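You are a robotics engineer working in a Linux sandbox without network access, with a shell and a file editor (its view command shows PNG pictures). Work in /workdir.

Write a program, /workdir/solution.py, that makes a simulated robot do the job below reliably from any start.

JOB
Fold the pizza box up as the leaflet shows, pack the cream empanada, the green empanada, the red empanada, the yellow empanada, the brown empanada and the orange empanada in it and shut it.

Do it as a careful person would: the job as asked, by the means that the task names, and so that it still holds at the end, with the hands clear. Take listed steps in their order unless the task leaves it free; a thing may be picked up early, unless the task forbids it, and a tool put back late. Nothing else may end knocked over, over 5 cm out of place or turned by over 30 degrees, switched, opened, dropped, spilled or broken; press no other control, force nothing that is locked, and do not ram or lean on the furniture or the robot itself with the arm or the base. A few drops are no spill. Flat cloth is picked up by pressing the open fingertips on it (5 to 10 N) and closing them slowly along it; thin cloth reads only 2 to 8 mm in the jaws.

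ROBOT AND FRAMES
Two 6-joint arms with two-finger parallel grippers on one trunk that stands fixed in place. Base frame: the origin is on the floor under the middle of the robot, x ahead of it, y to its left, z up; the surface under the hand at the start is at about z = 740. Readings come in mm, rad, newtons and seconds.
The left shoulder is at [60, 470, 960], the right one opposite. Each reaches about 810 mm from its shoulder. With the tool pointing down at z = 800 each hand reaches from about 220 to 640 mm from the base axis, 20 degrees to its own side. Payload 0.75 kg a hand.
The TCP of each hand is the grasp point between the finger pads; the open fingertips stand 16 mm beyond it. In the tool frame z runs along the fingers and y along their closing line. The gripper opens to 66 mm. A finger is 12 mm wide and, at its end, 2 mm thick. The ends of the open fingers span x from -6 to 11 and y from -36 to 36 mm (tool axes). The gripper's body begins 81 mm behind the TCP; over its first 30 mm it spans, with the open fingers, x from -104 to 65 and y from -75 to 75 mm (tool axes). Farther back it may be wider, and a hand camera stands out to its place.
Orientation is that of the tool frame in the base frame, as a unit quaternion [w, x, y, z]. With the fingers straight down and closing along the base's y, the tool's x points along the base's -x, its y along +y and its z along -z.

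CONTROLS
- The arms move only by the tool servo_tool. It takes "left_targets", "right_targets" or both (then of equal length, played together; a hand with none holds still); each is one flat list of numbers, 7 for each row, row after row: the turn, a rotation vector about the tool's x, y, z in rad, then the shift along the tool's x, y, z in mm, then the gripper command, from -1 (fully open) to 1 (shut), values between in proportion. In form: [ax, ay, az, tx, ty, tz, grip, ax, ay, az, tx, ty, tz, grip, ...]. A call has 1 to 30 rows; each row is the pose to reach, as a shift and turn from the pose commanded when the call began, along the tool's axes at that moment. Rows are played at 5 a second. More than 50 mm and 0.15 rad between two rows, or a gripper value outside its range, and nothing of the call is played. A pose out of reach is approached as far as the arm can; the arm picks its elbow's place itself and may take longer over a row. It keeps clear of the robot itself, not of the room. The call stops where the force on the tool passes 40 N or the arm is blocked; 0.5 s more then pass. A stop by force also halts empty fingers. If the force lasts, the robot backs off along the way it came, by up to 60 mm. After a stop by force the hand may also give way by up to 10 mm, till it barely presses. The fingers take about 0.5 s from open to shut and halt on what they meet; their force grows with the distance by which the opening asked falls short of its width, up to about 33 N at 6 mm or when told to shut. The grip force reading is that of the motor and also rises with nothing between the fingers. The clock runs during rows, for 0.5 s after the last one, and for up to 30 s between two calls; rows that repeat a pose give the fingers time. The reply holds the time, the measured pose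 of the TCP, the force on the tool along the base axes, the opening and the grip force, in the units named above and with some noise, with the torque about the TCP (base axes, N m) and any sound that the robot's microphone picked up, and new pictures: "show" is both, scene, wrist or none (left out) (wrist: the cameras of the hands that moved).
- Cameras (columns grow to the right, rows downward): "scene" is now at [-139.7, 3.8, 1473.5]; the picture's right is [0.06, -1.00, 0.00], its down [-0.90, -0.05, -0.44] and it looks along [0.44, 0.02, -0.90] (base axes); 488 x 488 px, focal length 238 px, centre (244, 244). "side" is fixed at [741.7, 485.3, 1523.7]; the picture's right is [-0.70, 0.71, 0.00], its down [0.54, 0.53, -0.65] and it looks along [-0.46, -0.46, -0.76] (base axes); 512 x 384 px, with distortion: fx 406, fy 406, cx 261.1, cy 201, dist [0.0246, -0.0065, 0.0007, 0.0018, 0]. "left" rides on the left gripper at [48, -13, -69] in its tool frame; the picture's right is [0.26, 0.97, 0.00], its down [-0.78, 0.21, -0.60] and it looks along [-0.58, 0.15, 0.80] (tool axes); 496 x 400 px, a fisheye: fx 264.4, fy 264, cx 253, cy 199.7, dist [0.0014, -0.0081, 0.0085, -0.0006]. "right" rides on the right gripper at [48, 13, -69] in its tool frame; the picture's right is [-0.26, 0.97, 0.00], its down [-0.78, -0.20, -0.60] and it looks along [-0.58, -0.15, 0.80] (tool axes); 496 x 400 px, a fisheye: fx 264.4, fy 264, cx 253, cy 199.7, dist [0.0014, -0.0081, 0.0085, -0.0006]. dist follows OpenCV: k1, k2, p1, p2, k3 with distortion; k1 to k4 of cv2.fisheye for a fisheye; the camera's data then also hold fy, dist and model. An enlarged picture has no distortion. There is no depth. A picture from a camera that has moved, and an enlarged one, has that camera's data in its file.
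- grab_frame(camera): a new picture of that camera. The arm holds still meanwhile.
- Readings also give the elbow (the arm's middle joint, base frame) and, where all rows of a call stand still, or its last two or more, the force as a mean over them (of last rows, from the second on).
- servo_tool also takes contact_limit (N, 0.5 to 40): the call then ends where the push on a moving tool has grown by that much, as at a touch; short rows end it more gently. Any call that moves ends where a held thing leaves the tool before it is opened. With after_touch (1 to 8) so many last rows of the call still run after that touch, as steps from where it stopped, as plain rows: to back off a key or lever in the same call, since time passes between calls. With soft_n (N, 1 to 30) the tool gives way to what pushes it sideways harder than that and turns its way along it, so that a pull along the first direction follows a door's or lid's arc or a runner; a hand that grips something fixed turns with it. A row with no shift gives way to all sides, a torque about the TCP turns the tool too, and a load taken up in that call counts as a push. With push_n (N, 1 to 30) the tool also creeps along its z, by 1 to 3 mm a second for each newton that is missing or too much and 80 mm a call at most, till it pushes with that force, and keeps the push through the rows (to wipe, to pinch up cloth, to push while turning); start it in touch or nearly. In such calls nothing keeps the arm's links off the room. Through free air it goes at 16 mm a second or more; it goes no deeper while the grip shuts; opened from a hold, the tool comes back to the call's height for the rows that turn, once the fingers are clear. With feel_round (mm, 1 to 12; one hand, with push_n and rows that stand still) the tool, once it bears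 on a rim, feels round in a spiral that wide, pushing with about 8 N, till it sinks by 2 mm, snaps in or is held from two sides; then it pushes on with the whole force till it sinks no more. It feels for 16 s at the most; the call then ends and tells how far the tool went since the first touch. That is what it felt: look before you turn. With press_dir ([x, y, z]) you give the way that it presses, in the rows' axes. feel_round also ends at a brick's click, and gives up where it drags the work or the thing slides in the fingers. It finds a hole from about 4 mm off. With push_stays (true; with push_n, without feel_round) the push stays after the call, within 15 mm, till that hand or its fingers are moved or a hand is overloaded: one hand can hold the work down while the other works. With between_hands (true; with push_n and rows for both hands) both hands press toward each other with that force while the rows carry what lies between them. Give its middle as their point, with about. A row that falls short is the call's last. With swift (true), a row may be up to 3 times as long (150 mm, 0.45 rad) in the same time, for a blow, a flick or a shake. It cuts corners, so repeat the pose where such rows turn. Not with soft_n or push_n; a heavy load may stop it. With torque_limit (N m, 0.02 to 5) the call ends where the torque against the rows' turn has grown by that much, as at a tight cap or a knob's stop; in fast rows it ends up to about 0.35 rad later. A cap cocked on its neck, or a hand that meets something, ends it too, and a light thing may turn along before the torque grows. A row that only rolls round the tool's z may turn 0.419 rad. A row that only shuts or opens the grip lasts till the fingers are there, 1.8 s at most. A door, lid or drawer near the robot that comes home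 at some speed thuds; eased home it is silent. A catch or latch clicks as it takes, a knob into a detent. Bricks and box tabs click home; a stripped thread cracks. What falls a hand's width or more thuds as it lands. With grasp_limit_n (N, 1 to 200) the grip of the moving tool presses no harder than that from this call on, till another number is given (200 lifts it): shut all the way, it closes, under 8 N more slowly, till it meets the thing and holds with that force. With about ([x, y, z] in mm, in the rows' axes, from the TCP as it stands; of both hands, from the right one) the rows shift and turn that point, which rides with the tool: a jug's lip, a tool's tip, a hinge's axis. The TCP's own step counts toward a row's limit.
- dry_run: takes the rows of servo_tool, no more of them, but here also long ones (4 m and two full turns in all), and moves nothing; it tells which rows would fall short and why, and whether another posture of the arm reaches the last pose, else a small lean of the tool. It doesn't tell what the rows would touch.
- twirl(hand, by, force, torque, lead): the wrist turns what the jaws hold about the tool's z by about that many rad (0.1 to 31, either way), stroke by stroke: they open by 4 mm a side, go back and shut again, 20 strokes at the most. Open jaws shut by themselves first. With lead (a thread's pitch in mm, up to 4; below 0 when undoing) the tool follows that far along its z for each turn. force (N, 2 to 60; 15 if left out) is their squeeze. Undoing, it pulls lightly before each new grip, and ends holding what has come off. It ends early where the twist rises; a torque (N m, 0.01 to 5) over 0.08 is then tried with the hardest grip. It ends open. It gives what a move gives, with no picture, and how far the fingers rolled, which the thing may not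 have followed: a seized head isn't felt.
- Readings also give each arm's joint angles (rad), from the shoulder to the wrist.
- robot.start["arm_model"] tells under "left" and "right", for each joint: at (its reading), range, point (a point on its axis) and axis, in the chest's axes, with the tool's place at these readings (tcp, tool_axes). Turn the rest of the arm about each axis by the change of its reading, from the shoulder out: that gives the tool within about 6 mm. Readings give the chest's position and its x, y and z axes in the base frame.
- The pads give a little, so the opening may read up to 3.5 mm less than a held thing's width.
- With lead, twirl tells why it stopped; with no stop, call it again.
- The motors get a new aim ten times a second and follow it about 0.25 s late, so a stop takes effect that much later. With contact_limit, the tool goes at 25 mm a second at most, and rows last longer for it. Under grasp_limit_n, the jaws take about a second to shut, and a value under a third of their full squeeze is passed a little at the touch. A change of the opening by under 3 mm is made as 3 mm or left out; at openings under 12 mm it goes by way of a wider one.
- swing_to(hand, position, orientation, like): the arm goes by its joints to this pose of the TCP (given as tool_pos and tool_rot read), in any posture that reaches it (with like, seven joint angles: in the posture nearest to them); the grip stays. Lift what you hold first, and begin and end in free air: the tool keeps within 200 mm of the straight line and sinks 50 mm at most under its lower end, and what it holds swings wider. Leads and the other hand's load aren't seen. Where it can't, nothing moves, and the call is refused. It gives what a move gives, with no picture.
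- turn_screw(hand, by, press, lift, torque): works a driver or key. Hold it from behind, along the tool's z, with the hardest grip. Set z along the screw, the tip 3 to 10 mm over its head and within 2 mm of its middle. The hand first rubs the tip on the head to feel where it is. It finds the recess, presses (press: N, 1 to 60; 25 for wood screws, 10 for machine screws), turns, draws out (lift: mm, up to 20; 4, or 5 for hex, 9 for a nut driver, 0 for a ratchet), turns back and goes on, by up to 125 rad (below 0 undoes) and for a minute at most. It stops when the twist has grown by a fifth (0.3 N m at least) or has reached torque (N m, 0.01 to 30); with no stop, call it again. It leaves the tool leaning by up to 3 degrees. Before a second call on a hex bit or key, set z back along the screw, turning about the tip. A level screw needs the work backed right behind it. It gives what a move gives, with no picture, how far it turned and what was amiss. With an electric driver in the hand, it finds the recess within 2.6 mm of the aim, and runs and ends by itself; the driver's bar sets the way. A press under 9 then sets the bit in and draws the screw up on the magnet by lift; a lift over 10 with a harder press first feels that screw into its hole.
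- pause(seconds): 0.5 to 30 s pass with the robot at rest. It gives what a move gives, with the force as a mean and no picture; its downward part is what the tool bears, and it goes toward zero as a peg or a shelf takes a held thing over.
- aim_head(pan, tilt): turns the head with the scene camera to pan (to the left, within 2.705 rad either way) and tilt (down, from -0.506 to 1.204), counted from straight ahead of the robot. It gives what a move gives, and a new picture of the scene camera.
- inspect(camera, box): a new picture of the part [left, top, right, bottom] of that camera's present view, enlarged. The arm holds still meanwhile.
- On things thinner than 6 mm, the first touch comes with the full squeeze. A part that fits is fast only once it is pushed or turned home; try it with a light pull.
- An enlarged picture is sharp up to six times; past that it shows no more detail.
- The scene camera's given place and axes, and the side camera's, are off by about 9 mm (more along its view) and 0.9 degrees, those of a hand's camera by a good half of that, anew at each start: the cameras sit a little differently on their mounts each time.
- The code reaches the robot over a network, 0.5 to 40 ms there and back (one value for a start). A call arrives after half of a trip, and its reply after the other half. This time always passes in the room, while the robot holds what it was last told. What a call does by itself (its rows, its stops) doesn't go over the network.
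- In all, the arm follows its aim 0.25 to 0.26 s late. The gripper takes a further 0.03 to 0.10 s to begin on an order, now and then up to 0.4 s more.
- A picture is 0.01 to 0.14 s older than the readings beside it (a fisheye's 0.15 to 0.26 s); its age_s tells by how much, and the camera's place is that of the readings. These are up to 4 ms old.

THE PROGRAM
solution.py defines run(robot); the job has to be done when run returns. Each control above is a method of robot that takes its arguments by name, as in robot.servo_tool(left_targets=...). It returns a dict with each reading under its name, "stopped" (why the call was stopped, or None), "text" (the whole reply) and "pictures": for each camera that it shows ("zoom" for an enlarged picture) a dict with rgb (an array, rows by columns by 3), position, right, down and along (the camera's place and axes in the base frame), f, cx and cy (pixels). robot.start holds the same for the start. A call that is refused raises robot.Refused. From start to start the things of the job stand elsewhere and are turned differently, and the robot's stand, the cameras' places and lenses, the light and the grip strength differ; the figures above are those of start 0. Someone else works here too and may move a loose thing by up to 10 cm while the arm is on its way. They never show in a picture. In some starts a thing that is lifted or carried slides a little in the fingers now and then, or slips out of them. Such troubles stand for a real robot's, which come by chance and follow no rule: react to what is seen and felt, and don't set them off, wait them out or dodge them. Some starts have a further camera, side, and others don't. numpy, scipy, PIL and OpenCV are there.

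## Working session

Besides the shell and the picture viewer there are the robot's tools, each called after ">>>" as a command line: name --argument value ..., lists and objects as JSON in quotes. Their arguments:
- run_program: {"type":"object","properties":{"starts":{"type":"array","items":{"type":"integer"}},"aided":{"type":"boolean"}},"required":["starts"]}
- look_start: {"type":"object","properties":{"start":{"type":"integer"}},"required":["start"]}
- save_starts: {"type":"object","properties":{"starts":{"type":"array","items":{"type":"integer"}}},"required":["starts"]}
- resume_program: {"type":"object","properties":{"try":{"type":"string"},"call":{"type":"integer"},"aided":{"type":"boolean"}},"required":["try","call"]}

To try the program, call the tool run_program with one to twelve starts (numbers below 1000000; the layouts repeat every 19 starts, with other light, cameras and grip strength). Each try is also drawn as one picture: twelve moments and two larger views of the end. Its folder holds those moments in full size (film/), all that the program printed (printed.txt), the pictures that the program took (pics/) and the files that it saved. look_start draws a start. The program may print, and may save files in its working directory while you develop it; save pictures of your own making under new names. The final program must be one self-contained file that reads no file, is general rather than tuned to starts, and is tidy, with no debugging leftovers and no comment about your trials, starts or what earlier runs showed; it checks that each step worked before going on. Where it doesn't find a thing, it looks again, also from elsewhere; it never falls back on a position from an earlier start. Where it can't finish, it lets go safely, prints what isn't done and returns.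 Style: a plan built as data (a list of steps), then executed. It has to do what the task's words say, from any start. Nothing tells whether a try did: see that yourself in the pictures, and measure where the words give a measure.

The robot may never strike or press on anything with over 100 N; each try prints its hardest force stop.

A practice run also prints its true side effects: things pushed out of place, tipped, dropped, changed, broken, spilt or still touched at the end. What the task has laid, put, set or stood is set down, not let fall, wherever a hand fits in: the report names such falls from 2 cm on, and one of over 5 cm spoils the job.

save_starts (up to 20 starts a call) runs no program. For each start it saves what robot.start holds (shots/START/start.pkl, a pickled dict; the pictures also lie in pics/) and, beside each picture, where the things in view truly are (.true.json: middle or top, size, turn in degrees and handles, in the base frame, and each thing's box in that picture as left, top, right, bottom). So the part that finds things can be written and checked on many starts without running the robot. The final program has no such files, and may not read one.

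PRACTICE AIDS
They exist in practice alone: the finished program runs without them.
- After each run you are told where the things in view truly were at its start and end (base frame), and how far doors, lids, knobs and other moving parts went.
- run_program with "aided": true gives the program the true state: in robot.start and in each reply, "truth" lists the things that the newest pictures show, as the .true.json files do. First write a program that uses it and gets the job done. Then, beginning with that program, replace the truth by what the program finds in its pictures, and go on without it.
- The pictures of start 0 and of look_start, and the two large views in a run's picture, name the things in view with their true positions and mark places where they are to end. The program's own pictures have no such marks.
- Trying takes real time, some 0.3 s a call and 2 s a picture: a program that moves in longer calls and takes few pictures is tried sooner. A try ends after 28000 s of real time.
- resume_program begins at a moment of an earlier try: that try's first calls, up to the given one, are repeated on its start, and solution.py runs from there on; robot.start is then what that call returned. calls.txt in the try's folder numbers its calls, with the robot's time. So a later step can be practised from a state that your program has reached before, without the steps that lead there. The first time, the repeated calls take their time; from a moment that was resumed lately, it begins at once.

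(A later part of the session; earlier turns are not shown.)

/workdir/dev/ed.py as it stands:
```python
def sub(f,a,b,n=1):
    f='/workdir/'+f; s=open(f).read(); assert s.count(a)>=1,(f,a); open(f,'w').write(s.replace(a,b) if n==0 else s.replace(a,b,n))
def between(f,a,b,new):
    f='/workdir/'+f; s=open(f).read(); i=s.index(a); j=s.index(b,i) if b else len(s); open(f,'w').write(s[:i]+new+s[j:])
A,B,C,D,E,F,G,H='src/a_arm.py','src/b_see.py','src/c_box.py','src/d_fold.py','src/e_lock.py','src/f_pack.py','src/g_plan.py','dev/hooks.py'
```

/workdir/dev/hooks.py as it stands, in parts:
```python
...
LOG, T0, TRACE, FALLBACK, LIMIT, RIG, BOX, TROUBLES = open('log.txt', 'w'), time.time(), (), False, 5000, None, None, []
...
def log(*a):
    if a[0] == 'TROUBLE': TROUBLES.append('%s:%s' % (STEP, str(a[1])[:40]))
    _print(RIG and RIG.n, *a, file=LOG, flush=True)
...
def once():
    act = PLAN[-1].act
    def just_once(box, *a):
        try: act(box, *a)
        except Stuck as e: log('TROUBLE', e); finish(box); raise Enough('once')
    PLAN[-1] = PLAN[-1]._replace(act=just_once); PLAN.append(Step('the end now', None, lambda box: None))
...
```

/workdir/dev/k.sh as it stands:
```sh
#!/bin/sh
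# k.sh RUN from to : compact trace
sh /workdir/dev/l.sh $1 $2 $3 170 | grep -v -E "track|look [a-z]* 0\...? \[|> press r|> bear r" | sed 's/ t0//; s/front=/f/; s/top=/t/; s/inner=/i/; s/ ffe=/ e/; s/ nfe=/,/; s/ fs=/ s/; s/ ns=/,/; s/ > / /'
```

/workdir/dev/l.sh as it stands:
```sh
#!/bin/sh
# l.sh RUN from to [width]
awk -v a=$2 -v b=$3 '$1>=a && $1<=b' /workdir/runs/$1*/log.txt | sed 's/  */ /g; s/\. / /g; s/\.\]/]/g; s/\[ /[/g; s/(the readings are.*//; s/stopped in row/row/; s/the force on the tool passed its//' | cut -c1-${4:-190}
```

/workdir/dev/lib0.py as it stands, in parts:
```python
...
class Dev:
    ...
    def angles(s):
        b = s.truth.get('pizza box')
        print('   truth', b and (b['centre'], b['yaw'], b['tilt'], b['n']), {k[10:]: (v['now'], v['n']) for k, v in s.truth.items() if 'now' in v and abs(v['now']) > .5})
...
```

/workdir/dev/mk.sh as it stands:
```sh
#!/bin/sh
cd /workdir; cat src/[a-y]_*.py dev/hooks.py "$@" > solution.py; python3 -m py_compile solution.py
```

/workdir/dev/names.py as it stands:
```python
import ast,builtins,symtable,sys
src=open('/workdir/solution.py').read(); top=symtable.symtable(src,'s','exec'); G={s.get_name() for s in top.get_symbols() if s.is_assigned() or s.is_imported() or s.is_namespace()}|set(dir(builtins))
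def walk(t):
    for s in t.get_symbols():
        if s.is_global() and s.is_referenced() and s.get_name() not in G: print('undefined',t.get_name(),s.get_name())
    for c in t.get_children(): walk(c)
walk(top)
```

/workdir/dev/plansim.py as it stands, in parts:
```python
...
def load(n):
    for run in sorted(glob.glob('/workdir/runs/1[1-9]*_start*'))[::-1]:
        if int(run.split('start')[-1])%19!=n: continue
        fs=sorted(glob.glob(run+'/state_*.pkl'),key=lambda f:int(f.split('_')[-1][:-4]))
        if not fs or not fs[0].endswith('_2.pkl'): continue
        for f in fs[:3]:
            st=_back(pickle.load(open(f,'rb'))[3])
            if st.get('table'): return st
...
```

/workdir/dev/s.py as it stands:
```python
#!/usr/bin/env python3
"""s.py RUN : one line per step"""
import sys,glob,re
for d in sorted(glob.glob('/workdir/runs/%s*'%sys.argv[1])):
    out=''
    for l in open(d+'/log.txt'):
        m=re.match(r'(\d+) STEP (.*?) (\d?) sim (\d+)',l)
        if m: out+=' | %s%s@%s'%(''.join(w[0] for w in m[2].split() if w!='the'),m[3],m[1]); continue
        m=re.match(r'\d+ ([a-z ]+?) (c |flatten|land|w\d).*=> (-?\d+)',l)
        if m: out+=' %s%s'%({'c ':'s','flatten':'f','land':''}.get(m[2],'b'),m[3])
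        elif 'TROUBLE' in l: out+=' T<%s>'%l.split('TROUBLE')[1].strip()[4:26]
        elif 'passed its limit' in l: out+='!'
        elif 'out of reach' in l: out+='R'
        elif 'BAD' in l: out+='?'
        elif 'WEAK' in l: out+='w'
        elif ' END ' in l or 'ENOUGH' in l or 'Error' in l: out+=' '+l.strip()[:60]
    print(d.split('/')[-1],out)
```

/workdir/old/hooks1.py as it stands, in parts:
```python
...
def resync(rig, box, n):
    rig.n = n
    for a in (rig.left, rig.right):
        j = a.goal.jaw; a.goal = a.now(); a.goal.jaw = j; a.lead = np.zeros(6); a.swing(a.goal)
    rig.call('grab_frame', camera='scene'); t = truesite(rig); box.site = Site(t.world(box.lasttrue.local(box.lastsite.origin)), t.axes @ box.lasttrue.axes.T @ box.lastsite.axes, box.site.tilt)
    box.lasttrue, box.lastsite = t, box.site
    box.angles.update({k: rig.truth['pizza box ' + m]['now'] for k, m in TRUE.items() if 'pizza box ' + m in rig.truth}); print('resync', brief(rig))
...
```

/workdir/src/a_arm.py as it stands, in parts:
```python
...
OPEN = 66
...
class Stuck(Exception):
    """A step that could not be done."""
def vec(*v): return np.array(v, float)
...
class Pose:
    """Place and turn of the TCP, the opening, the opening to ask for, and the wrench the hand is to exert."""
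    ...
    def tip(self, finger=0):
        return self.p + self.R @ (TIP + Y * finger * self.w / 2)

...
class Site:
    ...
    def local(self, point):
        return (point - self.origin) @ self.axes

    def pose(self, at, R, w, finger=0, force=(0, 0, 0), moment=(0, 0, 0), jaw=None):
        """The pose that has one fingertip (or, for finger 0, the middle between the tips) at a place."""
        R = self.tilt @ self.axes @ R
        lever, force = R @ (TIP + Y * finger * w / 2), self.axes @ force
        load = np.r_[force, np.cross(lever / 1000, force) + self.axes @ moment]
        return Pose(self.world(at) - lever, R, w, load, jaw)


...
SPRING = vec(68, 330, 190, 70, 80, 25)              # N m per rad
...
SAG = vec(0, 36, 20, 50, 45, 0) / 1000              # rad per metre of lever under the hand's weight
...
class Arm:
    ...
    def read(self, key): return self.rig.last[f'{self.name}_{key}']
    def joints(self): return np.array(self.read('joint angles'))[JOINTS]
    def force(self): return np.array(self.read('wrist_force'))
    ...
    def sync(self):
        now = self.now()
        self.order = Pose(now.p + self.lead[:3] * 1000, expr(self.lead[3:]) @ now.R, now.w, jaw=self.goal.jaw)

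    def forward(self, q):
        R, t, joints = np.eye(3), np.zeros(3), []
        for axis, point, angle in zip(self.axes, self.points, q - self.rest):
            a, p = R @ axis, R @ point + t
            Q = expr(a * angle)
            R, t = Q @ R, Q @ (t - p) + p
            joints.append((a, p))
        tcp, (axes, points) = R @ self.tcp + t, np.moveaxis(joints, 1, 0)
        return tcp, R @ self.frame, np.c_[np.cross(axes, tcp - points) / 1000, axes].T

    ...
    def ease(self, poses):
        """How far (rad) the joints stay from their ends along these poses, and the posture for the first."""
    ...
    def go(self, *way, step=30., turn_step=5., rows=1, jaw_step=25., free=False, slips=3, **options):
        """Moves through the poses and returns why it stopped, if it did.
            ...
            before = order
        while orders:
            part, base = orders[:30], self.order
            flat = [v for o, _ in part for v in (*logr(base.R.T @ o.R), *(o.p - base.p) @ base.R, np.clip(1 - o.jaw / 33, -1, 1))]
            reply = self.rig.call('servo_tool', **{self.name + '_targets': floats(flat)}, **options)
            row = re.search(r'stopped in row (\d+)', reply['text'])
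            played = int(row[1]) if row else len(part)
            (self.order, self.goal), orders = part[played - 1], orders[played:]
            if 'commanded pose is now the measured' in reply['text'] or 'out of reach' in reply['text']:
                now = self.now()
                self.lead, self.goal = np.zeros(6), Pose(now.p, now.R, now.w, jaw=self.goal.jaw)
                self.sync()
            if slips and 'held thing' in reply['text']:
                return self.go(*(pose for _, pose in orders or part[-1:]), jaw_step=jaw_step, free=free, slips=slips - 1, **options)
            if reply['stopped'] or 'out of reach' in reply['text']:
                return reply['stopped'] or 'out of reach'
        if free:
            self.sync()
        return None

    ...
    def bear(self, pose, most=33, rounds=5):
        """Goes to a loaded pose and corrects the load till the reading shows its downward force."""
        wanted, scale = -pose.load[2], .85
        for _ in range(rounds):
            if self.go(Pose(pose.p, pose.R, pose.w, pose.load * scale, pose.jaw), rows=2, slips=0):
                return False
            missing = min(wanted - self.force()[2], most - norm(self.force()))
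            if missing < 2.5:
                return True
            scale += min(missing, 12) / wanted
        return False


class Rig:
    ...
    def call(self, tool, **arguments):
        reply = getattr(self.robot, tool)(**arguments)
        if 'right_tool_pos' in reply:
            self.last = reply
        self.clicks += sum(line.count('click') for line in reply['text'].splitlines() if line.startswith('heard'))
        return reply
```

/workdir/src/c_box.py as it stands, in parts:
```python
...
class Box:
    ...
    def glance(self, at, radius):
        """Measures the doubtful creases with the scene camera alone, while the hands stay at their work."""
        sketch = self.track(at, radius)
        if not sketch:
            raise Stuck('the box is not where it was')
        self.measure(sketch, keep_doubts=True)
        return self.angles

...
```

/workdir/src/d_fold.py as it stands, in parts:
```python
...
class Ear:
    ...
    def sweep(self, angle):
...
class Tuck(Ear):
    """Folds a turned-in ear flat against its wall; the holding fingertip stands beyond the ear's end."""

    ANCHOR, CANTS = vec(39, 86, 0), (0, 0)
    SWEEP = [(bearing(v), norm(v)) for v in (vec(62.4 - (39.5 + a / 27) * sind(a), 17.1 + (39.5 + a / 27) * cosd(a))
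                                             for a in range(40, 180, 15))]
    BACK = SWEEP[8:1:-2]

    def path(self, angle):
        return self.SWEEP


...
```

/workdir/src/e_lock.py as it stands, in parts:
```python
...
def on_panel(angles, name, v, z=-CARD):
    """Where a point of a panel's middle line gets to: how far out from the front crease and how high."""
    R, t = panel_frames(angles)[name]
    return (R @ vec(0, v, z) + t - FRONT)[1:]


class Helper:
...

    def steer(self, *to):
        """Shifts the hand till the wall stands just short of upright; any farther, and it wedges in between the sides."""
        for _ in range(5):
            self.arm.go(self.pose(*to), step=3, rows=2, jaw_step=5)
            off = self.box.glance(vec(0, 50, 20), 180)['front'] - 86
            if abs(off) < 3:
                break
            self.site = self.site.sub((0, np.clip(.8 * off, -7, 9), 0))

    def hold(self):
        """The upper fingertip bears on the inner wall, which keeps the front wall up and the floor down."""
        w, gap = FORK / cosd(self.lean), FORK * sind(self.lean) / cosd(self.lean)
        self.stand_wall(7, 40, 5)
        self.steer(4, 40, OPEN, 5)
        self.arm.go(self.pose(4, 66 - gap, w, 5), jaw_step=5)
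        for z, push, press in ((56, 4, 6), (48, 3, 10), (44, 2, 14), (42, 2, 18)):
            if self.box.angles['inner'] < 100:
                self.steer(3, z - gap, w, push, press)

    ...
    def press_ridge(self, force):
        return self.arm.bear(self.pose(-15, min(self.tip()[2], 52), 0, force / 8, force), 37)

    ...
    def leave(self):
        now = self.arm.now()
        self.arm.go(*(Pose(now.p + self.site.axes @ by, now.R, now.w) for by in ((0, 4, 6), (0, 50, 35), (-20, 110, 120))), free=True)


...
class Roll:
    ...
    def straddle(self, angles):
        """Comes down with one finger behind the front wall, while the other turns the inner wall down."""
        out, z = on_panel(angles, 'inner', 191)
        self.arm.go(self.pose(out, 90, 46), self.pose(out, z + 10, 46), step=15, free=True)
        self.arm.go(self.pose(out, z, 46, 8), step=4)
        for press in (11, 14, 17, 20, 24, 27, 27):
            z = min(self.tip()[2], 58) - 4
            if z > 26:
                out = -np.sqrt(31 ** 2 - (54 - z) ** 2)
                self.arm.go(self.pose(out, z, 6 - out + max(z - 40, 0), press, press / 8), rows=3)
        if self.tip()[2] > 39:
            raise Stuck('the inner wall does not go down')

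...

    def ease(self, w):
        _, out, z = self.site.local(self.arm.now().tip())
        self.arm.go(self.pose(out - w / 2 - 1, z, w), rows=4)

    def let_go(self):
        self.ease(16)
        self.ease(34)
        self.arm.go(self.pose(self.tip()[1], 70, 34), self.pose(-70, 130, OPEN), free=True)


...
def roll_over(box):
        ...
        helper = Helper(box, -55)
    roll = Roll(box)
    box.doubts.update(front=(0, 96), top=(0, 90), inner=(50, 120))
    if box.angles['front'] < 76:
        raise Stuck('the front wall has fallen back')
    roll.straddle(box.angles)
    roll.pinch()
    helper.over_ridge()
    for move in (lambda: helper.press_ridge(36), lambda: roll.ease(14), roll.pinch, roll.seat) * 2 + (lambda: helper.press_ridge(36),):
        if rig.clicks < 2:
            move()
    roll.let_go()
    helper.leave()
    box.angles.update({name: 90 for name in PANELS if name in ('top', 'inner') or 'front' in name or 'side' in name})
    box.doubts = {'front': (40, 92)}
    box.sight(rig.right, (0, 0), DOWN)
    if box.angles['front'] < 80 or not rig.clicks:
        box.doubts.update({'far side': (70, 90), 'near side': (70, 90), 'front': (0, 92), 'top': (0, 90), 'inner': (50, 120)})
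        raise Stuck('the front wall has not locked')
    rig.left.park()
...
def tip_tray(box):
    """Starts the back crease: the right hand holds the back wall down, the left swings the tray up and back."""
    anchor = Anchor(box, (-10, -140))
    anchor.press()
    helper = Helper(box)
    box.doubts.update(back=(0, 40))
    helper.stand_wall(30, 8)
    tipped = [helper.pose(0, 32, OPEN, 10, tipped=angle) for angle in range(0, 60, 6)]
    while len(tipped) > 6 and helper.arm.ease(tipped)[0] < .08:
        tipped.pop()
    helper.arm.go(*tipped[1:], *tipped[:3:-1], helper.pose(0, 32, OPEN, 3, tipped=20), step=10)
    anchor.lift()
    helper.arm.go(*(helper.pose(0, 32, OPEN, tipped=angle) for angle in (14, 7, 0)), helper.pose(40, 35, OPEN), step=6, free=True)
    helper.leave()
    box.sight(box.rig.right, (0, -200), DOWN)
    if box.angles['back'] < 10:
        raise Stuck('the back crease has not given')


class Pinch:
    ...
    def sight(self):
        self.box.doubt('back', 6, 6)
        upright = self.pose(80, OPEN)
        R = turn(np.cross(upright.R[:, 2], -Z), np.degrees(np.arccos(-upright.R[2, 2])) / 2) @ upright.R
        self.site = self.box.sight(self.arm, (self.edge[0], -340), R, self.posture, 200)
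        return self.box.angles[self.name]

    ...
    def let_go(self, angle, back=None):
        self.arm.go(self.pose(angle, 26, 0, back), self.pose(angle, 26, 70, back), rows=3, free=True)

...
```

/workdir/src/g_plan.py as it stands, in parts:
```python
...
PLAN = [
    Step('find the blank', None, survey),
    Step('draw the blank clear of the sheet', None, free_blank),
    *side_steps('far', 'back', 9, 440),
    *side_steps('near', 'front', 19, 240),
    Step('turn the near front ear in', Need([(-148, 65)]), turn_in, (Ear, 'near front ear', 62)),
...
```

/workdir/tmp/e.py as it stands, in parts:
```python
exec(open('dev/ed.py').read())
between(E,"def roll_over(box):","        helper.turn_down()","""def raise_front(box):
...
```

```bash
cd /workdir && cat > /tmp/p.py <<'EOF'
exec(open('dev/ed.py').read())
between(A,"            if 'commanded pose is now the measured' in reply['text'] or","            if reply['stopped'] or 'out","""            if 'commanded pose is now the measured' in reply['text'] or 'out of reach' in reply['text']:
                now = self.now()
                self.goal = Pose(now.p, now.R, now.w, jaw=self.goal.jaw)
                for arm in self.rig.arms:
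                    arm.resync()
            if slips and 'held thing' in reply['text']:
                for arm in self.rig.arms:
                    if arm.goal.load.any():
                        arm.go(arm.goal, slips=0)
                return self.go(*(pose for _, pose in orders or part[-1:]), jaw_step=jaw_step, free=free, slips=slips - 1, **options)
""")
sub(A,"    def forward(self, q):","""    def resync(self):
        \"\"\"After a stop the orders count from another pose; the motors' effort tells how far that leads the hand.\"\"\"
        J = self.forward(self.joints())[2]
        self.lead = J @ (SAG * J[2] - J.T @ np.r_[self.force(), self.read('moment')] / SPRING)
        self.sync()

    def forward(self, q):""")
sub(A,"scale += min(missing, 12) / wanted","scale += min(.7 * missing, 10) / wanted")
between(E,"        out, z = on_panel(angles, 'inner', 191)","    def ease(self, w):","""        out, z = on_panel(angles, 'inner', 197)
        self.arm.go(self.pose(out, 90, 50), self.pose(out, z + 8, 50), step=15, free=True)
        self.arm.go(self.pose(out, z, 48, 8), step=4)
        for press in (10, 12, 15, 18, 22, 26, 26):
            z = min(self.tip()[2], 58) - 5
            if z > 19:
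                out = -np.sqrt(39 ** 2 - (54 - z) ** 2)
                self.arm.go(self.pose(out, z, 6 - out + max(z - 40, 0), press, press / 8), rows=3)
        if self.tip()[2] > 36:
            raise Stuck('the inner wall does not go down')

    def pinch(self):
        \"\"\"Holds the two walls together low down and lightly, since a hard squeeze would keep the ridge from flattening.\"\"\"
        self.arm.go(*(self.pose(3 - max(jaw, 10), 15, max(jaw, 10), 7, jaw=jaw) for jaw in (21, 16, 12, 7)), rows=3)
        self.rig.call('pause', seconds=1.5)
        if not 7.5 < self.arm.now().w < 18:
            raise Stuck('the fingers have missed the front wall')

    def squeeze(self, jaw, lean=0):
        \"\"\"With a lean the pinch is rolled inward, which draws the inner wall down.\"\"\"
        _, out, z = self.site.local(self.arm.now().tip())
        w = max(jaw, 10)
        self.arm.go(*(self.pose(out - w / 2, z - by / 3, w, 5, lean=by, jaw=jaw) for by in (0, lean, 0)), rows=4)

""")
between(E,"    for move in (lambda: helper.press_ridge(36)","    roll.let_go()","""    for force, jaw, lean in ((26, 7, 0), (35, 13, 0), (35, 0, 12), (35, 13, 0), (36, 7, -6), (36, 15, 0)):
        if rig.clicks < 2:
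            helper.press_ridge(force)
        if rig.clicks < 2:
            roll.squeeze(jaw, lean)
""")
sub(E,"if self.box.angles['inner'] < 100:","if self.box.angles['inner'] < 96:")
EOF
python3 /tmp/p.py && cat > dev/x1.py <<'EOF'
RESUME=('125_start24',711); FALLBACK=False; TRACE=('front wall',)
def setup(robot): between('roll the','roll the'); once()
EOF
sh dev/mk.sh dev/x1.py; python3 dev/names.py
```

```text
(no output)
```

>>> resume_program --try "125_start24" --call 711 --aided true

```text
start 24: the program ran to its end; ended at 1083 s after 121 calls; force stops 0; side effects: none; picture: runs/126_start24/film.png
truly, at the start (base frame, mm): pizza box middle [477.0, -319.0, 741.0], turned 142.0 degrees; empanada middle [405.0, 211.0, 754.0], turned -143.0 degrees; pizza box inside top [476.0, -320.0, 743.0], turned 142.0 degrees; empanada middle [487.0, 265.0, 754.0], turned -153.0 degrees; empanada middle [447.0, 145.0, 754.0], turned -150.0 degrees; empanada middle [530.0, 199.0, 754.0], turned -140.0 degrees; empanada middle [490.0, 80.0, 754.0], turned -142.0 degrees; empanada middle [572.0, 134.0, 754.0], turned -151.0 degrees; baking sheet middle [488.0, 174.0, 744.0], turned -147.0 degrees; pizza box right side middle [378.0, -241.0, 741.0], turned to 0.0 degrees (shut 90.0, open 0.0); pizza box right front ear middle [459.0, -137.0, 741.0], turned to 0.0 degrees (shut 90.0, open 0.0); pizza box right back ear middle [298.0, -344.0, 741.0], turned to 0.0 degrees (shut 90.0, open 0.0); pizza box front wall middle [557.0, -215.0, 741.0], turned to -0.0 degrees (shut 90.0, open 0.0); pizza box wall top middle [574.0, -194.0, 741.0], turned to 0.0 degrees (shut 90.0, open 0.0); pizza box inner wall middle [591.0, -172.0, 741.0], turned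 to 0.0 degrees (shut 90.0, open 0.0); pizza box back wall middle [397.0, -422.0, 741.0], turned to -0.0 degrees (shut 90.0, open 0.0)
truly, at the end (base frame, mm): pizza box middle [342.0, -201.0, 741.0], turned 177.0 degrees; empanada middle [405.0, 211.0, 754.0], turned -143.0 degrees; pizza box inside top [342.0, -203.0, 743.0], turned 177.0 degrees; empanada middle [487.0, 265.0, 754.0], turned -153.0 degrees; empanada middle [447.0, 145.0, 754.0], turned -150.0 degrees; empanada middle [530.0, 199.0, 754.0], turned -140.0 degrees; empanada middle [490.0, 80.0, 754.0], turned -142.0 degrees; empanada middle [572.0, 134.0, 754.0], turned -151.0 degrees; pizza box lid flap middle [320.0, -578.0, 742.0], turned to 0.8 degrees (shut 90.0, open 0.0); pizza box lid middle [327.0, -457.0, 742.0], turned to -0.3 degrees (shut 90.0, open 0.0); pizza box right lid wing middle [211.0, -454.0, 742.0], turned to 0.0 degrees (shut 90.0, open 0.0); pizza box left lid wing middle [442.0, -467.0, 742.0], turned to 0.1 degrees (shut 90.0, open 0.0); baking sheet middle [488.0, 174.0, 744.0], turned -147.0 degrees; pizza box back wall middle [334.0, -332.0, 742.0], turned to 0.3 degrees (shut 90.0, open 0.0); pizza box right back ear middle [260.0, -307.0, 766.0], turned to 73.4 degrees (shut 90.0, open 0.0); pizza box left back ear middle [412.0, -318.0, 766.0], turned to 69.8 degrees (shut 90.0, open 0.0)
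truly, parts that move: pizza box right side turns from 90 (shut) to 0 (open) degrees: 0 at the start, 0 to 89.2 on the way, 89.2 at the end; pizza box right front ear turns from 90 (shut) to 0 (open) degrees: 0 at the start, 0 to 94.2 on the way, 89.6 at the end; pizza box right back ear turns from 90 (shut) to 0 (open) degrees: 0 at the start, 0 to 73.5 on the way, 73.4 at the end; pizza box front wall turns from 90 (shut) to 0 (open) degrees: -0 at the start, -0 to 91.3 on the way, 89.4 at the end; pizza box wall top turns from 90 (shut) to 0 (open) degrees: 0 at the start, 0 to 89.4 on the way, 89.1 at the end; pizza box inner wall turns from 90 (shut) to 0 (open) degrees: 0 at the start, 0 to 129.6 on the way, 90.1 at the end; pizza box back wall turns from 90 (shut) to 0 (open) degrees: -0 at the start, -0 to 0.3 on the way, 0.3 at the end; pizza box left front ear turns from 90 (shut) to 0 (open) degrees: 69.2 at the start, 69.2 to 93.7 on the way, 89.6 at the end
0 troubles
```

```bash
cd /workdir; sh dev/k.sh 126 0 900 | cut -c1-150 | grep -v measure | head -70
```

```text
711 STEP roll the front wall over sim 971 real 39 [343 -217 -3] s79,78 f47 t4 i82 e77,76 fbe=70 nbe=74
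711 arranged [336.9 -217.8 -1.8] strain 0.0 crowd 0.0
737 stand_wall l [-52 69 22] w66 g0 F[-1 3 1] [345 -217 -2] f36 t3 i70 e71,76 s79',78 
739 stand_wall l [-59 5 38] w66 g0 F[-3 8 1] [345 -217 -2] f84 t3 i70 e88,88 s79',78 
741 steer l [-59 2 39] w66 g0 F[-2 8 1] [345 -217 -2] f88 t3 i69 e90,89 s79',78 
744 hold l [-62 1 36] w36 g1 F[4 -3 -2] [345 -217 -2] f90 t2 i70 e92,90 s79',78 
746 steer l [-61 0 32] w37 g3 F[-4 13 12] [345 -217 -2] f91 t3 i76 e94,94 s79',78 
749 steer l [-60 3 29] w36 g2 F[3 -5 1] [345 -218 -2] f87 t4 i85 e89,89 s79',78 
752 steer l [-61 5 24] w37 g5 F[-0 2 12] [345 -218 -2] f88 t5 i92 e90,90 s79',79 
755 steer l [-61 6 14] w37 g4 F[-0 -1 11] [345 -218 -2] f90 t9 i114 e90,90 s79',83 
758 steer l [-62 8 14] w38 g6 F[5 -14 2] [345 -217 -2] f90 t11 i115 e90,90 s79',84 
761 steer l [-64 11 15] w38 g5 F[5 -14 2] [345 -217 -2] f89 t11 i117 e89,89 s79',84 
764 steer l [-65 13 17] w38 g6 F[4 -13 4] [345 -217 -2] f88 t10 i114 e89,89 s79',84 
767 lift r [-48 -104 14] w6 g0 F[2 1 -3] [345 -216 -2] f87 t9 i113 e89,89 s79',84 
769 lift r [-46 -103 101] w6 g0 F[-0 0 -3] [345 -216 -2] f87 t9 i114 e89,89 s84,84 
775 straddle r [62 -29 45] w49 g0 F[1 -0 2] [345 -215 -2] f87 t9 i116 e89,89 s85,85 
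777 straddle r [60 -31 35] w49 g0 F[-0 -0 3] [345 -215 -2] f87 t9 i116 e89,89 s85,85 
779 straddle r [58 -29 26] w37 g0 F[0 1 2] [345 -212 -2] f89 t10 i125 e90,90 s86,86 
782 go l [-65 20 13] w36 g1 F[1 -2 4] [344 -207 -2] f90 t18 i130 e90,90 s87,87 
784 go r [60 -18 18] w28 g4 F[-0 5 6] [344 -207 -2] f90 t18 i130 e90,90 s87,87 
785 straddle r [60 -18 18] w28 g4 F[-0 5 6] [344 -207 -2] f90 t18 i130 e90,90 s87,87 
787 pinch r [61 -3 17] w13 g16 F[-5 2 6] [342 -206 -4 t1] f90 t47 i124 e90,90 s88,88 
790 over_ridge l [-55 1 61] w0 g18 F[-3 4 2] [344 -209 -4] f91 t58 i121 e90,90 s88,88 
792 over_ridge l [-54 -3 50] w0 g18 F[-2 7 12] [345 -210 -3] f90 t59 i120 e90,90 s88,88 
794 bear l [-54 -2 50] w0 g18 F[4 -8 9] [345 -211 -3 t1] f90 t60 i119 e90,90 s88,88 
796 bear l [-54 -1 50] w0 g18 F[3 -6 19] [345 -210 -3 t2] f90 t61 i119 e90,90 s88,88 
798 bear l [-54 -1 50] w0 g17 F[4 -4 23] [345 -210 -3 t2] f90 t61 i118 e90,90 s88,88 
800 bear l [-54 -1 50] w0 g18 F[5 -6 23] [345 -210 -3 t2] f90 t61 i118 e90,90 s88,88 
802 bear l [-54 -0 49] w0 g18 F[3 -5 28] [345 -210 -3 t2] f90 t63 i117 e90,90 s88,88 
804 squeeze r [63 -2 15] w9 g9 F[-5 -2 5] [344 -210 -4 t2] f90 t67 i113 e90,90 s88,88 
806 bear l [-54 -0 49] w0 g18 F[2 -2 20] [344 -210 -4 t1] f90 t67 i113 e90,90 s88,88 
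808 bear l [-54 -1 49] w0 g18 F[0 1 27] [344 -209 -4 t1] f90 t68 i112 e90,90 s88,88 
810 bear l [-54 -1 48] w0 g18 F[3 -2 32] [344 -209 -4] f90 t72 i109 e90,90 s88,88 
812 bear l [-54 -1 47] w0 g18 F[4 -1 34] [344 -209 -4] f90 t80 i101 e90,90 s89,89 
813 ! heard: click, click
814 squeeze r [66 -4 10] w13 g0 F[1 0 1] [344 -209 -4] f89 t83 i96 e90,90 s89,89 
816 ease r [66 -8 8] w16 g0 F[1 2 1] [344 -209 -4] f89 t85 i94 e90,90 s89,89 
818 ease r [67 -23 6] w34 g0 F[4 4 -1] [343 -209 -4] f90 t87 i94 e90,90 s89,89 
820 let_go r [67 -75 129] w66 g0 F[4 3 -1] [343 -208 -4] f90 t89 i91 e90,90 s89,89 
822 leave l [-77 107 166] w0 g18 F[3 -3 -1] [342 -201 -3] f89 t89 i90 e90,90 s89,89 
829 STEP the end now sim 1080 real 273 [342 -201 -3] s89,89 f89 t89 i90 e90,90 fbe=70 nbe=73
832 END sim 1083 real 277 [342 -201 -3] s89,89 f89 t89 i90 e90',90 fbe=70 nbe=73
```

```bash
cd /workdir && cat > /tmp/p.py <<'EOF'
exec(open('dev/ed.py').read())
between(E,"    def steer(self, *to):","    def hold(self):","""    def steer(self, out, *to):
        \"\"\"Shifts the hand till the wall stands just short of upright; any farther, and it wedges in between the sides.\"\"\"
        for _ in range(4):
            self.arm.go(self.pose(out, *to), step=3, rows=2, jaw_step=5)
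            off = self.box.glance(vec(0, 50, 20), 180)['front'] - 87
            if -4 < off < 4.5:
                break
            out += np.clip(.7 * off, -7, 7)
        return out

""")
sub(E,"""        self.steer(4, 40, OPEN, 5)
        self.arm.go(self.pose(4, 66 - gap, w, 5), jaw_step=5)
""","""        out = self.steer(5, 40, OPEN, 5)
        self.arm.go(self.pose(out, 66 - gap, w, 4), jaw_step=5)
""")
sub(E,"((56, 4, 6), (48, 3, 10), (44, 2, 14), (42, 2, 18))","((56, 3, 6), (48, 2, 10), (44, 1, 14), (42, 1, 18))")
sub(E,"self.steer(3, z - gap, w, push, press)","out = self.steer(out, z - gap, w, push, press)")
sub(E,"((0, 4, 6), (0, 50, 35), (-20, 110, 120))","((0, 0, 3), (0, 4, 9), (0, 50, 35), (-20, 110, 120))")
sub(E,"((26, 7, 0), (35, 13, 0), (35, 0, 12), (35, 13, 0), (36, 7, -6), (36, 15, 0))","((33, 13, 0), (35, 0, 12), (35, 13, 0), (36, 7, -6), (36, 15, 0))")
sub(E,"        if self.tip()[2] > 36:","        if self.tip()[2] > 36:")
EOF
python3 /tmp/p.py && cat > dev/x1.py <<'EOF'
RESUME=('126_start24',829); FALLBACK=True; TRACE=('back wall','shut')
def setup(robot): between('tuck the far','raise the back'); once()
EOF
sh dev/mk.sh dev/x1.py; python3 dev/names.py
```

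```text
(no output)
```

>>> resume_program --try "126_start24" --call 829 --aided true

```text
start 24: the program ran to its end; ended at 1350 s after 178 calls; force stops 0; side effects: pz box back is still touched; picture: runs/127_start24/film.png
truly, at the start (base frame, mm): pizza box middle [477.0, -319.0, 741.0], turned 142.0 degrees; empanada middle [405.0, 211.0, 754.0], turned -143.0 degrees; pizza box inside top [476.0, -320.0, 743.0], turned 142.0 degrees; empanada middle [487.0, 265.0, 754.0], turned -153.0 degrees; empanada middle [447.0, 145.0, 754.0], turned -150.0 degrees; empanada middle [530.0, 199.0, 754.0], turned -140.0 degrees; empanada middle [490.0, 80.0, 754.0], turned -142.0 degrees; empanada middle [572.0, 134.0, 754.0], turned -151.0 degrees; baking sheet middle [488.0, 174.0, 744.0], turned -147.0 degrees; pizza box right side middle [378.0, -241.0, 741.0], turned to 0.0 degrees (shut 90.0, open 0.0); pizza box right front ear middle [459.0, -137.0, 741.0], turned to 0.0 degrees (shut 90.0, open 0.0); pizza box right back ear middle [298.0, -344.0, 741.0], turned to 0.0 degrees (shut 90.0, open 0.0); pizza box front wall middle [557.0, -215.0, 741.0], turned to -0.0 degrees (shut 90.0, open 0.0); pizza box wall top middle [574.0, -194.0, 741.0], turned to 0.0 degrees (shut 90.0, open 0.0); pizza box inner wall middle [591.0, -172.0, 741.0], turned to 0.0 degrees (shut 90.0, open 0.0); pizza box back wall middle [397.0, -422.0, 741.0], turned to -0.0 degrees (shut 90.0, open 0.0)
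truly, at the end (base frame, mm): pizza box middle [323.0, -65.0, 741.0], turned -176.0 degrees; empanada middle [405.0, 211.0, 754.0], turned -143.0 degrees; pizza box inside top [324.0, -66.0, 743.0], turned -176.0 degrees; empanada middle [487.0, 265.0, 754.0], turned -153.0 degrees; empanada middle [447.0, 145.0, 754.0], turned -150.0 degrees; empanada middle [530.0, 199.0, 754.0], turned -140.0 degrees; empanada middle [490.0, 80.0, 754.0], turned -142.0 degrees; empanada middle [572.0, 134.0, 754.0], turned -151.0 degrees; pizza box back wall middle [333.0, -195.0, 741.0], turned to -0.0 degrees (shut 90.0, open 0.0); pizza box right back ear middle [256.0, -170.0, 766.0], turned to 96.5 degrees (shut 90.0, open 0.0); pizza box left back ear middle [406.0, -156.0, 766.0], turned to 102.6 degrees (shut 90.0, open 0.0); pizza box lid middle [342.0, -320.0, 741.0], turned to 0.0 degrees (shut 90.0, open 0.0); pizza box wall top middle [316.0, 39.0, 790.0], turned to 85.2 degrees (shut 90.0, open 0.0); pizza box right front ear middle [243.0, 33.0, 766.0], turned to 89.7 degrees (shut 90.0, open 0.0); pizza box front wall middle [316.0, 42.0, 766.0], turned to 89.4 degrees (shut 90.0, open 0.0); pizza box inner wall middle [316.0, 35.0, 767.0], turned to 93.9 degrees (shut 90.0, open 0.0)
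truly, parts that move: pizza box right side turns from 90 (shut) to 0 (open) degrees: 0 at the start, 0 to 89.2 on the way, 88.9 at the end; pizza box right front ear turns from 90 (shut) to 0 (open) degrees: 0 at the start, 0 to 94.2 on the way, 89.7 at the end; pizza box right back ear turns from 90 (shut) to 0 (open) degrees: 0 at the start, 0 to 172 on the way, 96.5 at the end; pizza box front wall turns from 90 (shut) to 0 (open) degrees: -0 at the start, -0 to 91.3 on the way, 89.4 at the end; pizza box wall top turns from 90 (shut) to 0 (open) degrees: 0 at the start, 0 to 89.4 on the way, 85.2 at the end; pizza box inner wall turns from 90 (shut) to 0 (open) degrees: 0 at the start, 0 to 129.6 on the way, 93.9 at the end; pizza box back wall turns from 90 (shut) to 0 (open) degrees: -0 at the start, -0 to 0.3 on the way, -0 at the end; pizza box left front ear turns from 90 (shut) to 0 (open) degrees: 76.9 at the start, 71 to 93.7 on the way, 89.7 at the end
CRASH r: Helper.stand_wall() missing 1 required positional argument: 'push'
1 troubles
```

```bash
cd /workdir; python3 dev/s.py 127; sh dev/k.sh 127 0 1900 | cut -c1-170 | grep -v measure | head -70
```

```text
127_start24  | tfbei@829 74 78 81 T<far back ear does not > | tfbei1@878 83 84 104 | tnbei@942 98 | bbwu@974 TypeError: Helper.stand_wall() missing 1 required positional
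829 STEP tuck the far back ear in sim 1080 real 190 [342 -201 -3] s89,89 f89 t89 i90 e90,90 fbe=70 nbe=73
829 arranged [336.2 -202.3 -2.5] strain 0.0 crowd 0.0
848 far back ear land 29-11 22-3 12+10 24-10 22-10 => 74
863 far back ear land 26-10 23-5 12+10 23-9 25-9 => 78
878 far back ear land 17-10 15-3 8+9 21-9 23-9 => 81
878 TROUBLE the far back ear does not stay in
878 STEP tuck the far back ear in 1 sim 1162 real 325 [384 -203 -6] s89,89 f89 t86 i93 e90,90 fbe=80 nbe=73
893 arranged [349.5 -191 -5 ] strain 0.0 crowd 0.0
912 far back ear land 20-10 19-6 11+10 23-9 21-9 => 83
927 far back ear land 24-10 20-5 12+10 23-9 23-9 => 84
942 far back ear land 25-10 20-5 11+9 25-9 26-9 => 104
942 STEP tuck the near back ear in sim 1266 real 494 [386 -194 -8] s89,89 f89 t85 i94 e90,90 fbe=103 nbe=73
954 arranged [361.8 -188.3 -7.4] strain 0.0 crowd 0.0
974 near back ear land 19-11 19-11 10+3 8+11 9+11 => 98
974 STEP bend the back wall up sim 1313 real 565 [323 -177 5] s89,89 f89 t85 i94 e90,90 fbe=103 nbe=97
987 arranged [313.5 -67.3 4.7] strain 0.0 crowd 0.0
1007 Traceback (most recent call last):
```

```bash
cd /workdir && sed -i 's/helper.stand_wall(30, 8)/helper.stand_wall(2, 30, 8)/' src/e_lock.py && cat > dev/x1.py <<'EOF'
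RESUME=('126_start24',829); FALLBACK=True; TRACE=('tuck',)
def turn_once(box, method, name, wanted):
    ear = method(box, name); angle = ear.sight(); log('inner', ear.inner); ear.sweep(angle); ear.sight()
def setup(robot):
    between('tuck the far','tuck the far'); PLAN[0]=PLAN[0]._replace(act=turn_once); once()
EOF
sh dev/mk.sh dev/x1.py; python3 dev/names.py
```

```text
(no output)
```

>>> resume_program --try "126_start24" --call 829 --aided true

```text
start 24: the program ran to its end; ended at 1113 s after 31 calls; force stops 0; side effects: none; picture: runs/128_start24/film.png
truly, at the start (base frame, mm): pizza box middle [477.0, -319.0, 741.0], turned 142.0 degrees; empanada middle [405.0, 211.0, 754.0], turned -143.0 degrees; pizza box inside top [476.0, -320.0, 743.0], turned 142.0 degrees; empanada middle [487.0, 265.0, 754.0], turned -153.0 degrees; empanada middle [447.0, 145.0, 754.0], turned -150.0 degrees; empanada middle [530.0, 199.0, 754.0], turned -140.0 degrees; empanada middle [490.0, 80.0, 754.0], turned -142.0 degrees; empanada middle [572.0, 134.0, 754.0], turned -151.0 degrees; baking sheet middle [488.0, 174.0, 744.0], turned -147.0 degrees; pizza box right side middle [378.0, -241.0, 741.0], turned to 0.0 degrees (shut 90.0, open 0.0); pizza box right front ear middle [459.0, -137.0, 741.0], turned to 0.0 degrees (shut 90.0, open 0.0); pizza box right back ear middle [298.0, -344.0, 741.0], turned to 0.0 degrees (shut 90.0, open 0.0); pizza box front wall middle [557.0, -215.0, 741.0], turned to -0.0 degrees (shut 90.0, open 0.0); pizza box wall top middle [574.0, -194.0, 741.0], turned to 0.0 degrees (shut 90.0, open 0.0); pizza box inner wall middle [591.0, -172.0, 741.0], turned to 0.0 degrees (shut 90.0, open 0.0);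 pizza box back wall middle [397.0, -422.0, 741.0], turned to -0.0 degrees (shut 90.0, open 0.0)
truly, at the end (base frame, mm): pizza box middle [367.0, -200.0, 741.0], turned 174.0 degrees; empanada middle [405.0, 211.0, 754.0], turned -143.0 degrees; pizza box inside top [367.0, -202.0, 743.0], turned 174.0 degrees; empanada middle [487.0, 265.0, 754.0], turned -153.0 degrees; empanada middle [447.0, 145.0, 754.0], turned -150.0 degrees; empanada middle [530.0, 199.0, 754.0], turned -140.0 degrees; empanada middle [490.0, 80.0, 754.0], turned -142.0 degrees; empanada middle [572.0, 134.0, 754.0], turned -151.0 degrees; pizza box lid flap middle [327.0, -575.0, 742.0], turned to 0.8 degrees (shut 90.0, open 0.0); pizza box lid middle [340.0, -455.0, 741.0], turned to -0.0 degrees (shut 90.0, open 0.0); pizza box right lid wing middle [224.0, -446.0, 742.0], turned to 0.0 degrees (shut 90.0, open 0.0); pizza box left lid wing middle [455.0, -471.0, 742.0], turned to 0.1 degrees (shut 90.0, open 0.0); baking sheet middle [488.0, 174.0, 744.0], turned -147.0 degrees; pizza box back wall middle [353.0, -330.0, 741.0], turned to -0.0 degrees (shut 90.0, open 0.0); pizza box right back ear middle [280.0, -303.0, 766.0], turned to 73.4 degrees (shut 90.0, open 0.0); pizza box left back ear middle [431.0, -318.0, 766.0], turned to 73.8 degrees (shut 90.0, open 0.0)
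truly, parts that move: pizza box right side turns from 90 (shut) to 0 (open) degrees: 0 at the start, 0 to 89.2 on the way, 89.2 at the end; pizza box right front ear turns from 90 (shut) to 0 (open) degrees: 0 at the start, 0 to 89.6 on the way, 89.6 at the end; pizza box right back ear turns from 90 (shut) to 0 (open) degrees: 0 at the start, 0 to 73.4 on the way, 73.4 at the end; pizza box front wall turns from 90 (shut) to 0 (open) degrees: -0 at the start, -0 to 89.4 on the way, 89.4 at the end; pizza box wall top turns from 90 (shut) to 0 (open) degrees: 0 at the start, 0 to 89.1 on the way, 87.6 at the end; pizza box inner wall turns from 90 (shut) to 0 (open) degrees: 0 at the start, 0 to 91.3 on the way, 91.3 at the end; pizza box back wall turns from 90 (shut) to 0 (open) degrees: -0 at the start, -0 to 0.3 on the way, -0 at the end; pizza box left side turns from 90 (shut) to 0 (open) degrees: 89.2 at the start, 88.8 to 89.2 on the way, 89 at the end
0 troubles
```

```bash
cd /workdir; sh dev/k.sh 128 0 1900 | cut -c1-170 | head -70; cat runs/128*/pics.txt | tr '\n' ' '; ls runs/128*/pics | grep png | tr '\n' ' '
```

```text
829 STEP tuck the far back ear in sim 1080 real 1 [342 -201 -3] s89,89 f89 t89 i90 e90,90 fbe=70 nbe=73
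829 arranged [336.2 -202.3 -2.5] strain 0.0 crowd 0.0
833 inner 1
835 sweep r [38 -192 69] w62 g0 F[-2 -1 1] [342 -201 -3] s89 fbe=70 
839 sweep r [38 -194 6] w62 g0 F[1 1 1] [342 -201 -3] s89 fbe=70 
841 sweep r [35 -196 -0] w61 g0 F[-3 -2 18] [342 -201 -3] s89 fbe=70 
843 sweep r [37 -197 -0] w39 g0 F[-1 0 29] [343 -203 -3] s89 fbe=82 
845 sweep r [38 -197 -0] w28 g0 F[0 1 23] [343 -203 -3] s89 fbe=105 
847 sweep r [38 -197 -1] w21 g0 F[3 3 11] [343 -203 -3] s89 fbe=137 
849 sweep r [37 -197 -0] w42 g0 F[-6 -1 24] [342 -203 -3] s89 fbe=160 
851 sweep r [37 -196 -0] w60 g0 F[-11 -3 23] [353 -200 -5] s89 fbe=172 
853 sweep r [42 -194 81] w39 g0 F[-0 -0 -3] [367 -200 -6] s89 fbe=74 
857 measure fbe 74/74 fs 88/89
857 STEP the end now sim 1109 real 55 [367 -200 -6] s89,89 f89 t88 i91 e90,90 fbe=74 nbe=73
860 END sim 1113 real 59 [367 -200 -6] s89,89 f89' t88 i91' e90',90' fbe=74 nbe=73
831_zoom 833_right 835_zoom 837_right 839_zoom 841_zoom 843_zoom 845_zoom 847_zoom 849_zoom 851_zoom 853_zoom 855_zoom 857_right 860_zoom 899_zoom.png 901_right.png 903_zoom.png 905_right.png 907_zoom.png 909_zoom.png 911_zoom.png 913_zoom.png 915_zoom.png 917_zoom.png 919_zoom.png 921_zoom.png 923_zoom.png 925_right.png 928_zoom.png 
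```

```bash
cd /workdir && python3 dev/m.py 128 3 400 913_ 915_ 917_ 919_ 921_ 925_
```

```text
/workdir/runs/128_start24 6
```

View /workdir/tmp/m.png

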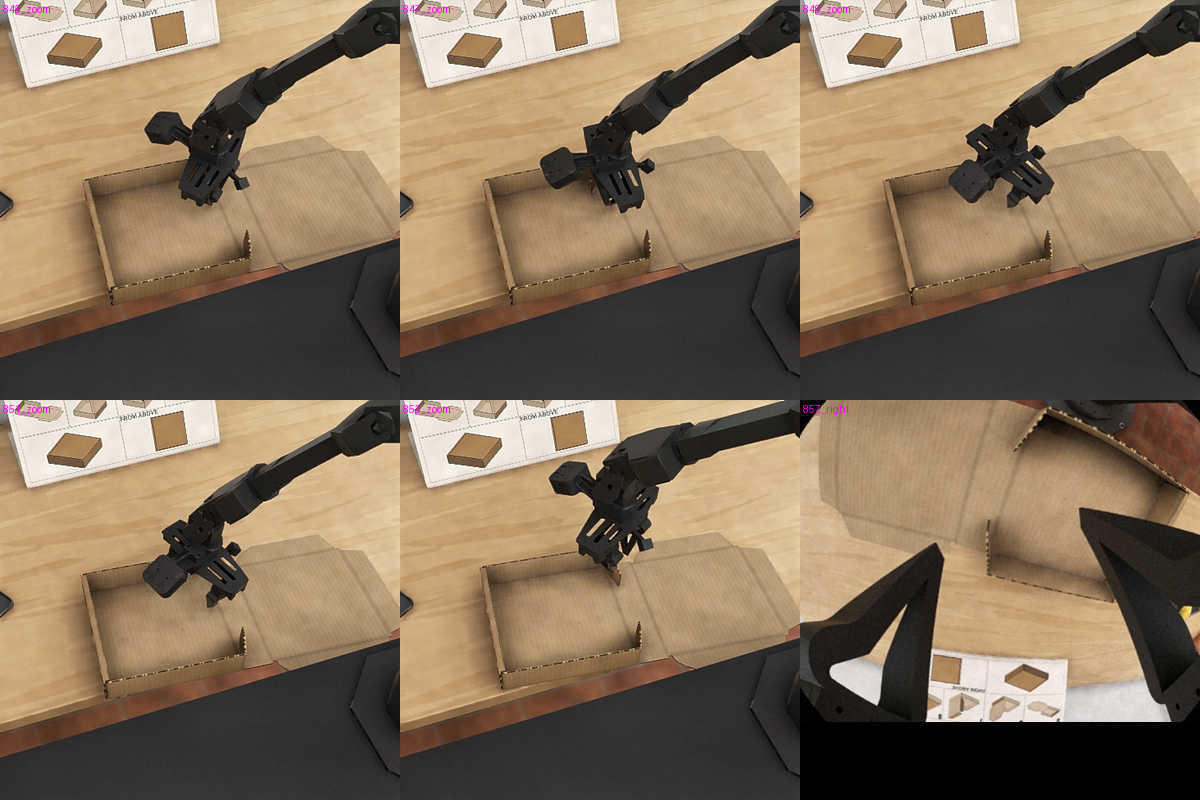

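```bash
cd /workdir && cat > /tmp/p.py <<'EOF'
exec(open('dev/ed.py').read())
sub(D,"for a in range(40, 180, 15))]","for a in range(40, 161, 15))]")
sub(D,"BACK = SWEEP[8:1:-2]","BACK = SWEEP[7:3:-1]")
EOF
python3 /tmp/p.py && cat > dev/x1.py <<'EOF'
RESUME=('126_start24',829); FALLBACK=True; TRACE=('back wall','shut')
def setup(robot): between('tuck the far','raise the back'); once()
EOF
sh dev/mk.sh dev/x1.py; python3 dev/names.py
```

```text
(no output)
```

>>> resume_program --try "126_start24" --call 829 --aided true

```text
start 24: the program ran to its end; ended at 1288 s after 183 calls; force stops 0; side effects: none; picture: runs/129_start24/film.png
truly, at the start (base frame, mm): pizza box middle [477.0, -319.0, 741.0], turned 142.0 degrees; empanada middle [405.0, 211.0, 754.0], turned -143.0 degrees; pizza box inside top [476.0, -320.0, 743.0], turned 142.0 degrees; empanada middle [487.0, 265.0, 754.0], turned -153.0 degrees; empanada middle [447.0, 145.0, 754.0], turned -150.0 degrees; empanada middle [530.0, 199.0, 754.0], turned -140.0 degrees; empanada middle [490.0, 80.0, 754.0], turned -142.0 degrees; empanada middle [572.0, 134.0, 754.0], turned -151.0 degrees; baking sheet middle [488.0, 174.0, 744.0], turned -147.0 degrees; pizza box right side middle [378.0, -241.0, 741.0], turned to 0.0 degrees (shut 90.0, open 0.0); pizza box right front ear middle [459.0, -137.0, 741.0], turned to 0.0 degrees (shut 90.0, open 0.0); pizza box right back ear middle [298.0, -344.0, 741.0], turned to 0.0 degrees (shut 90.0, open 0.0); pizza box front wall middle [557.0, -215.0, 741.0], turned to -0.0 degrees (shut 90.0, open 0.0); pizza box wall top middle [574.0, -194.0, 741.0], turned to 0.0 degrees (shut 90.0, open 0.0); pizza box inner wall middle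 [591.0, -172.0, 741.0], turned to 0.0 degrees (shut 90.0, open 0.0); pizza box back wall middle [397.0, -422.0, 741.0], turned to -0.0 degrees (shut 90.0, open 0.0)
truly, at the end (base frame, mm): pizza box middle [338.0, -211.0, 741.0], turned 177.0 degrees; empanada middle [405.0, 211.0, 754.0], turned -143.0 degrees; pizza box inside top [338.0, -213.0, 743.0], turned 177.0 degrees; empanada middle [487.0, 265.0, 754.0], turned -153.0 degrees; empanada middle [447.0, 145.0, 754.0], turned -150.0 degrees; empanada middle [530.0, 199.0, 754.0], turned -140.0 degrees; empanada middle [490.0, 80.0, 754.0], turned -142.0 degrees; empanada middle [572.0, 134.0, 754.0], turned -151.0 degrees; pizza box lid flap middle [315.0, -583.0, 790.0], turned to 0.7 degrees (shut 90.0, open 0.0); pizza box lid middle [323.0, -464.0, 769.0], turned to -1.6 degrees (shut 90.0, open 0.0); pizza box right lid wing middle [207.0, -461.0, 769.0], turned to 0.0 degrees (shut 90.0, open 0.0); pizza box left lid wing middle [438.0, -474.0, 769.0], turned to 0.1 degrees (shut 90.0, open 0.0); baking sheet middle [488.0, 174.0, 744.0], turned -147.0 degrees; pizza box back wall middle [330.0, -341.0, 746.0], turned to 11.6 degrees (shut 90.0, open 0.0); pizza box right back ear middle [257.0, -308.0, 766.0], turned to 94.3 degrees (shut 90.0, open 0.0); pizza box left back ear middle [406.0, -319.0, 766.0], turned to 88.0 degrees (shut 90.0, open 0.0)
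truly, parts that move: pizza box right side turns from 90 (shut) to 0 (open) degrees: 0 at the start, 0 to 89.2 on the way, 89.1 at the end; pizza box right front ear turns from 90 (shut) to 0 (open) degrees: 0 at the start, 0 to 90.8 on the way, 89.6 at the end; pizza box right back ear turns from 90 (shut) to 0 (open) degrees: 0 at the start, 0 to 172 on the way, 94.3 at the end; pizza box front wall turns from 90 (shut) to 0 (open) degrees: -0 at the start, -0 to 90.5 on the way, 89.4 at the end; pizza box wall top turns from 90 (shut) to 0 (open) degrees: 0 at the start, 0 to 89.1 on the way, 88.1 at the end; pizza box inner wall turns from 90 (shut) to 0 (open) degrees: 0 at the start, 0 to 91 on the way, 91 at the end; pizza box back wall turns from 90 (shut) to 0 (open) degrees: -0 at the start, -0 to 50.9 on the way, 11.6 at the end; pizza box left side turns from 90 (shut) to 0 (open) degrees: 89.2 at the start, 89.1 to 89.2 on the way, 89.1 at the end
Stopped, because the box is not where it was. Not done: bend the back wall up; bend the fa
4 troubles
```

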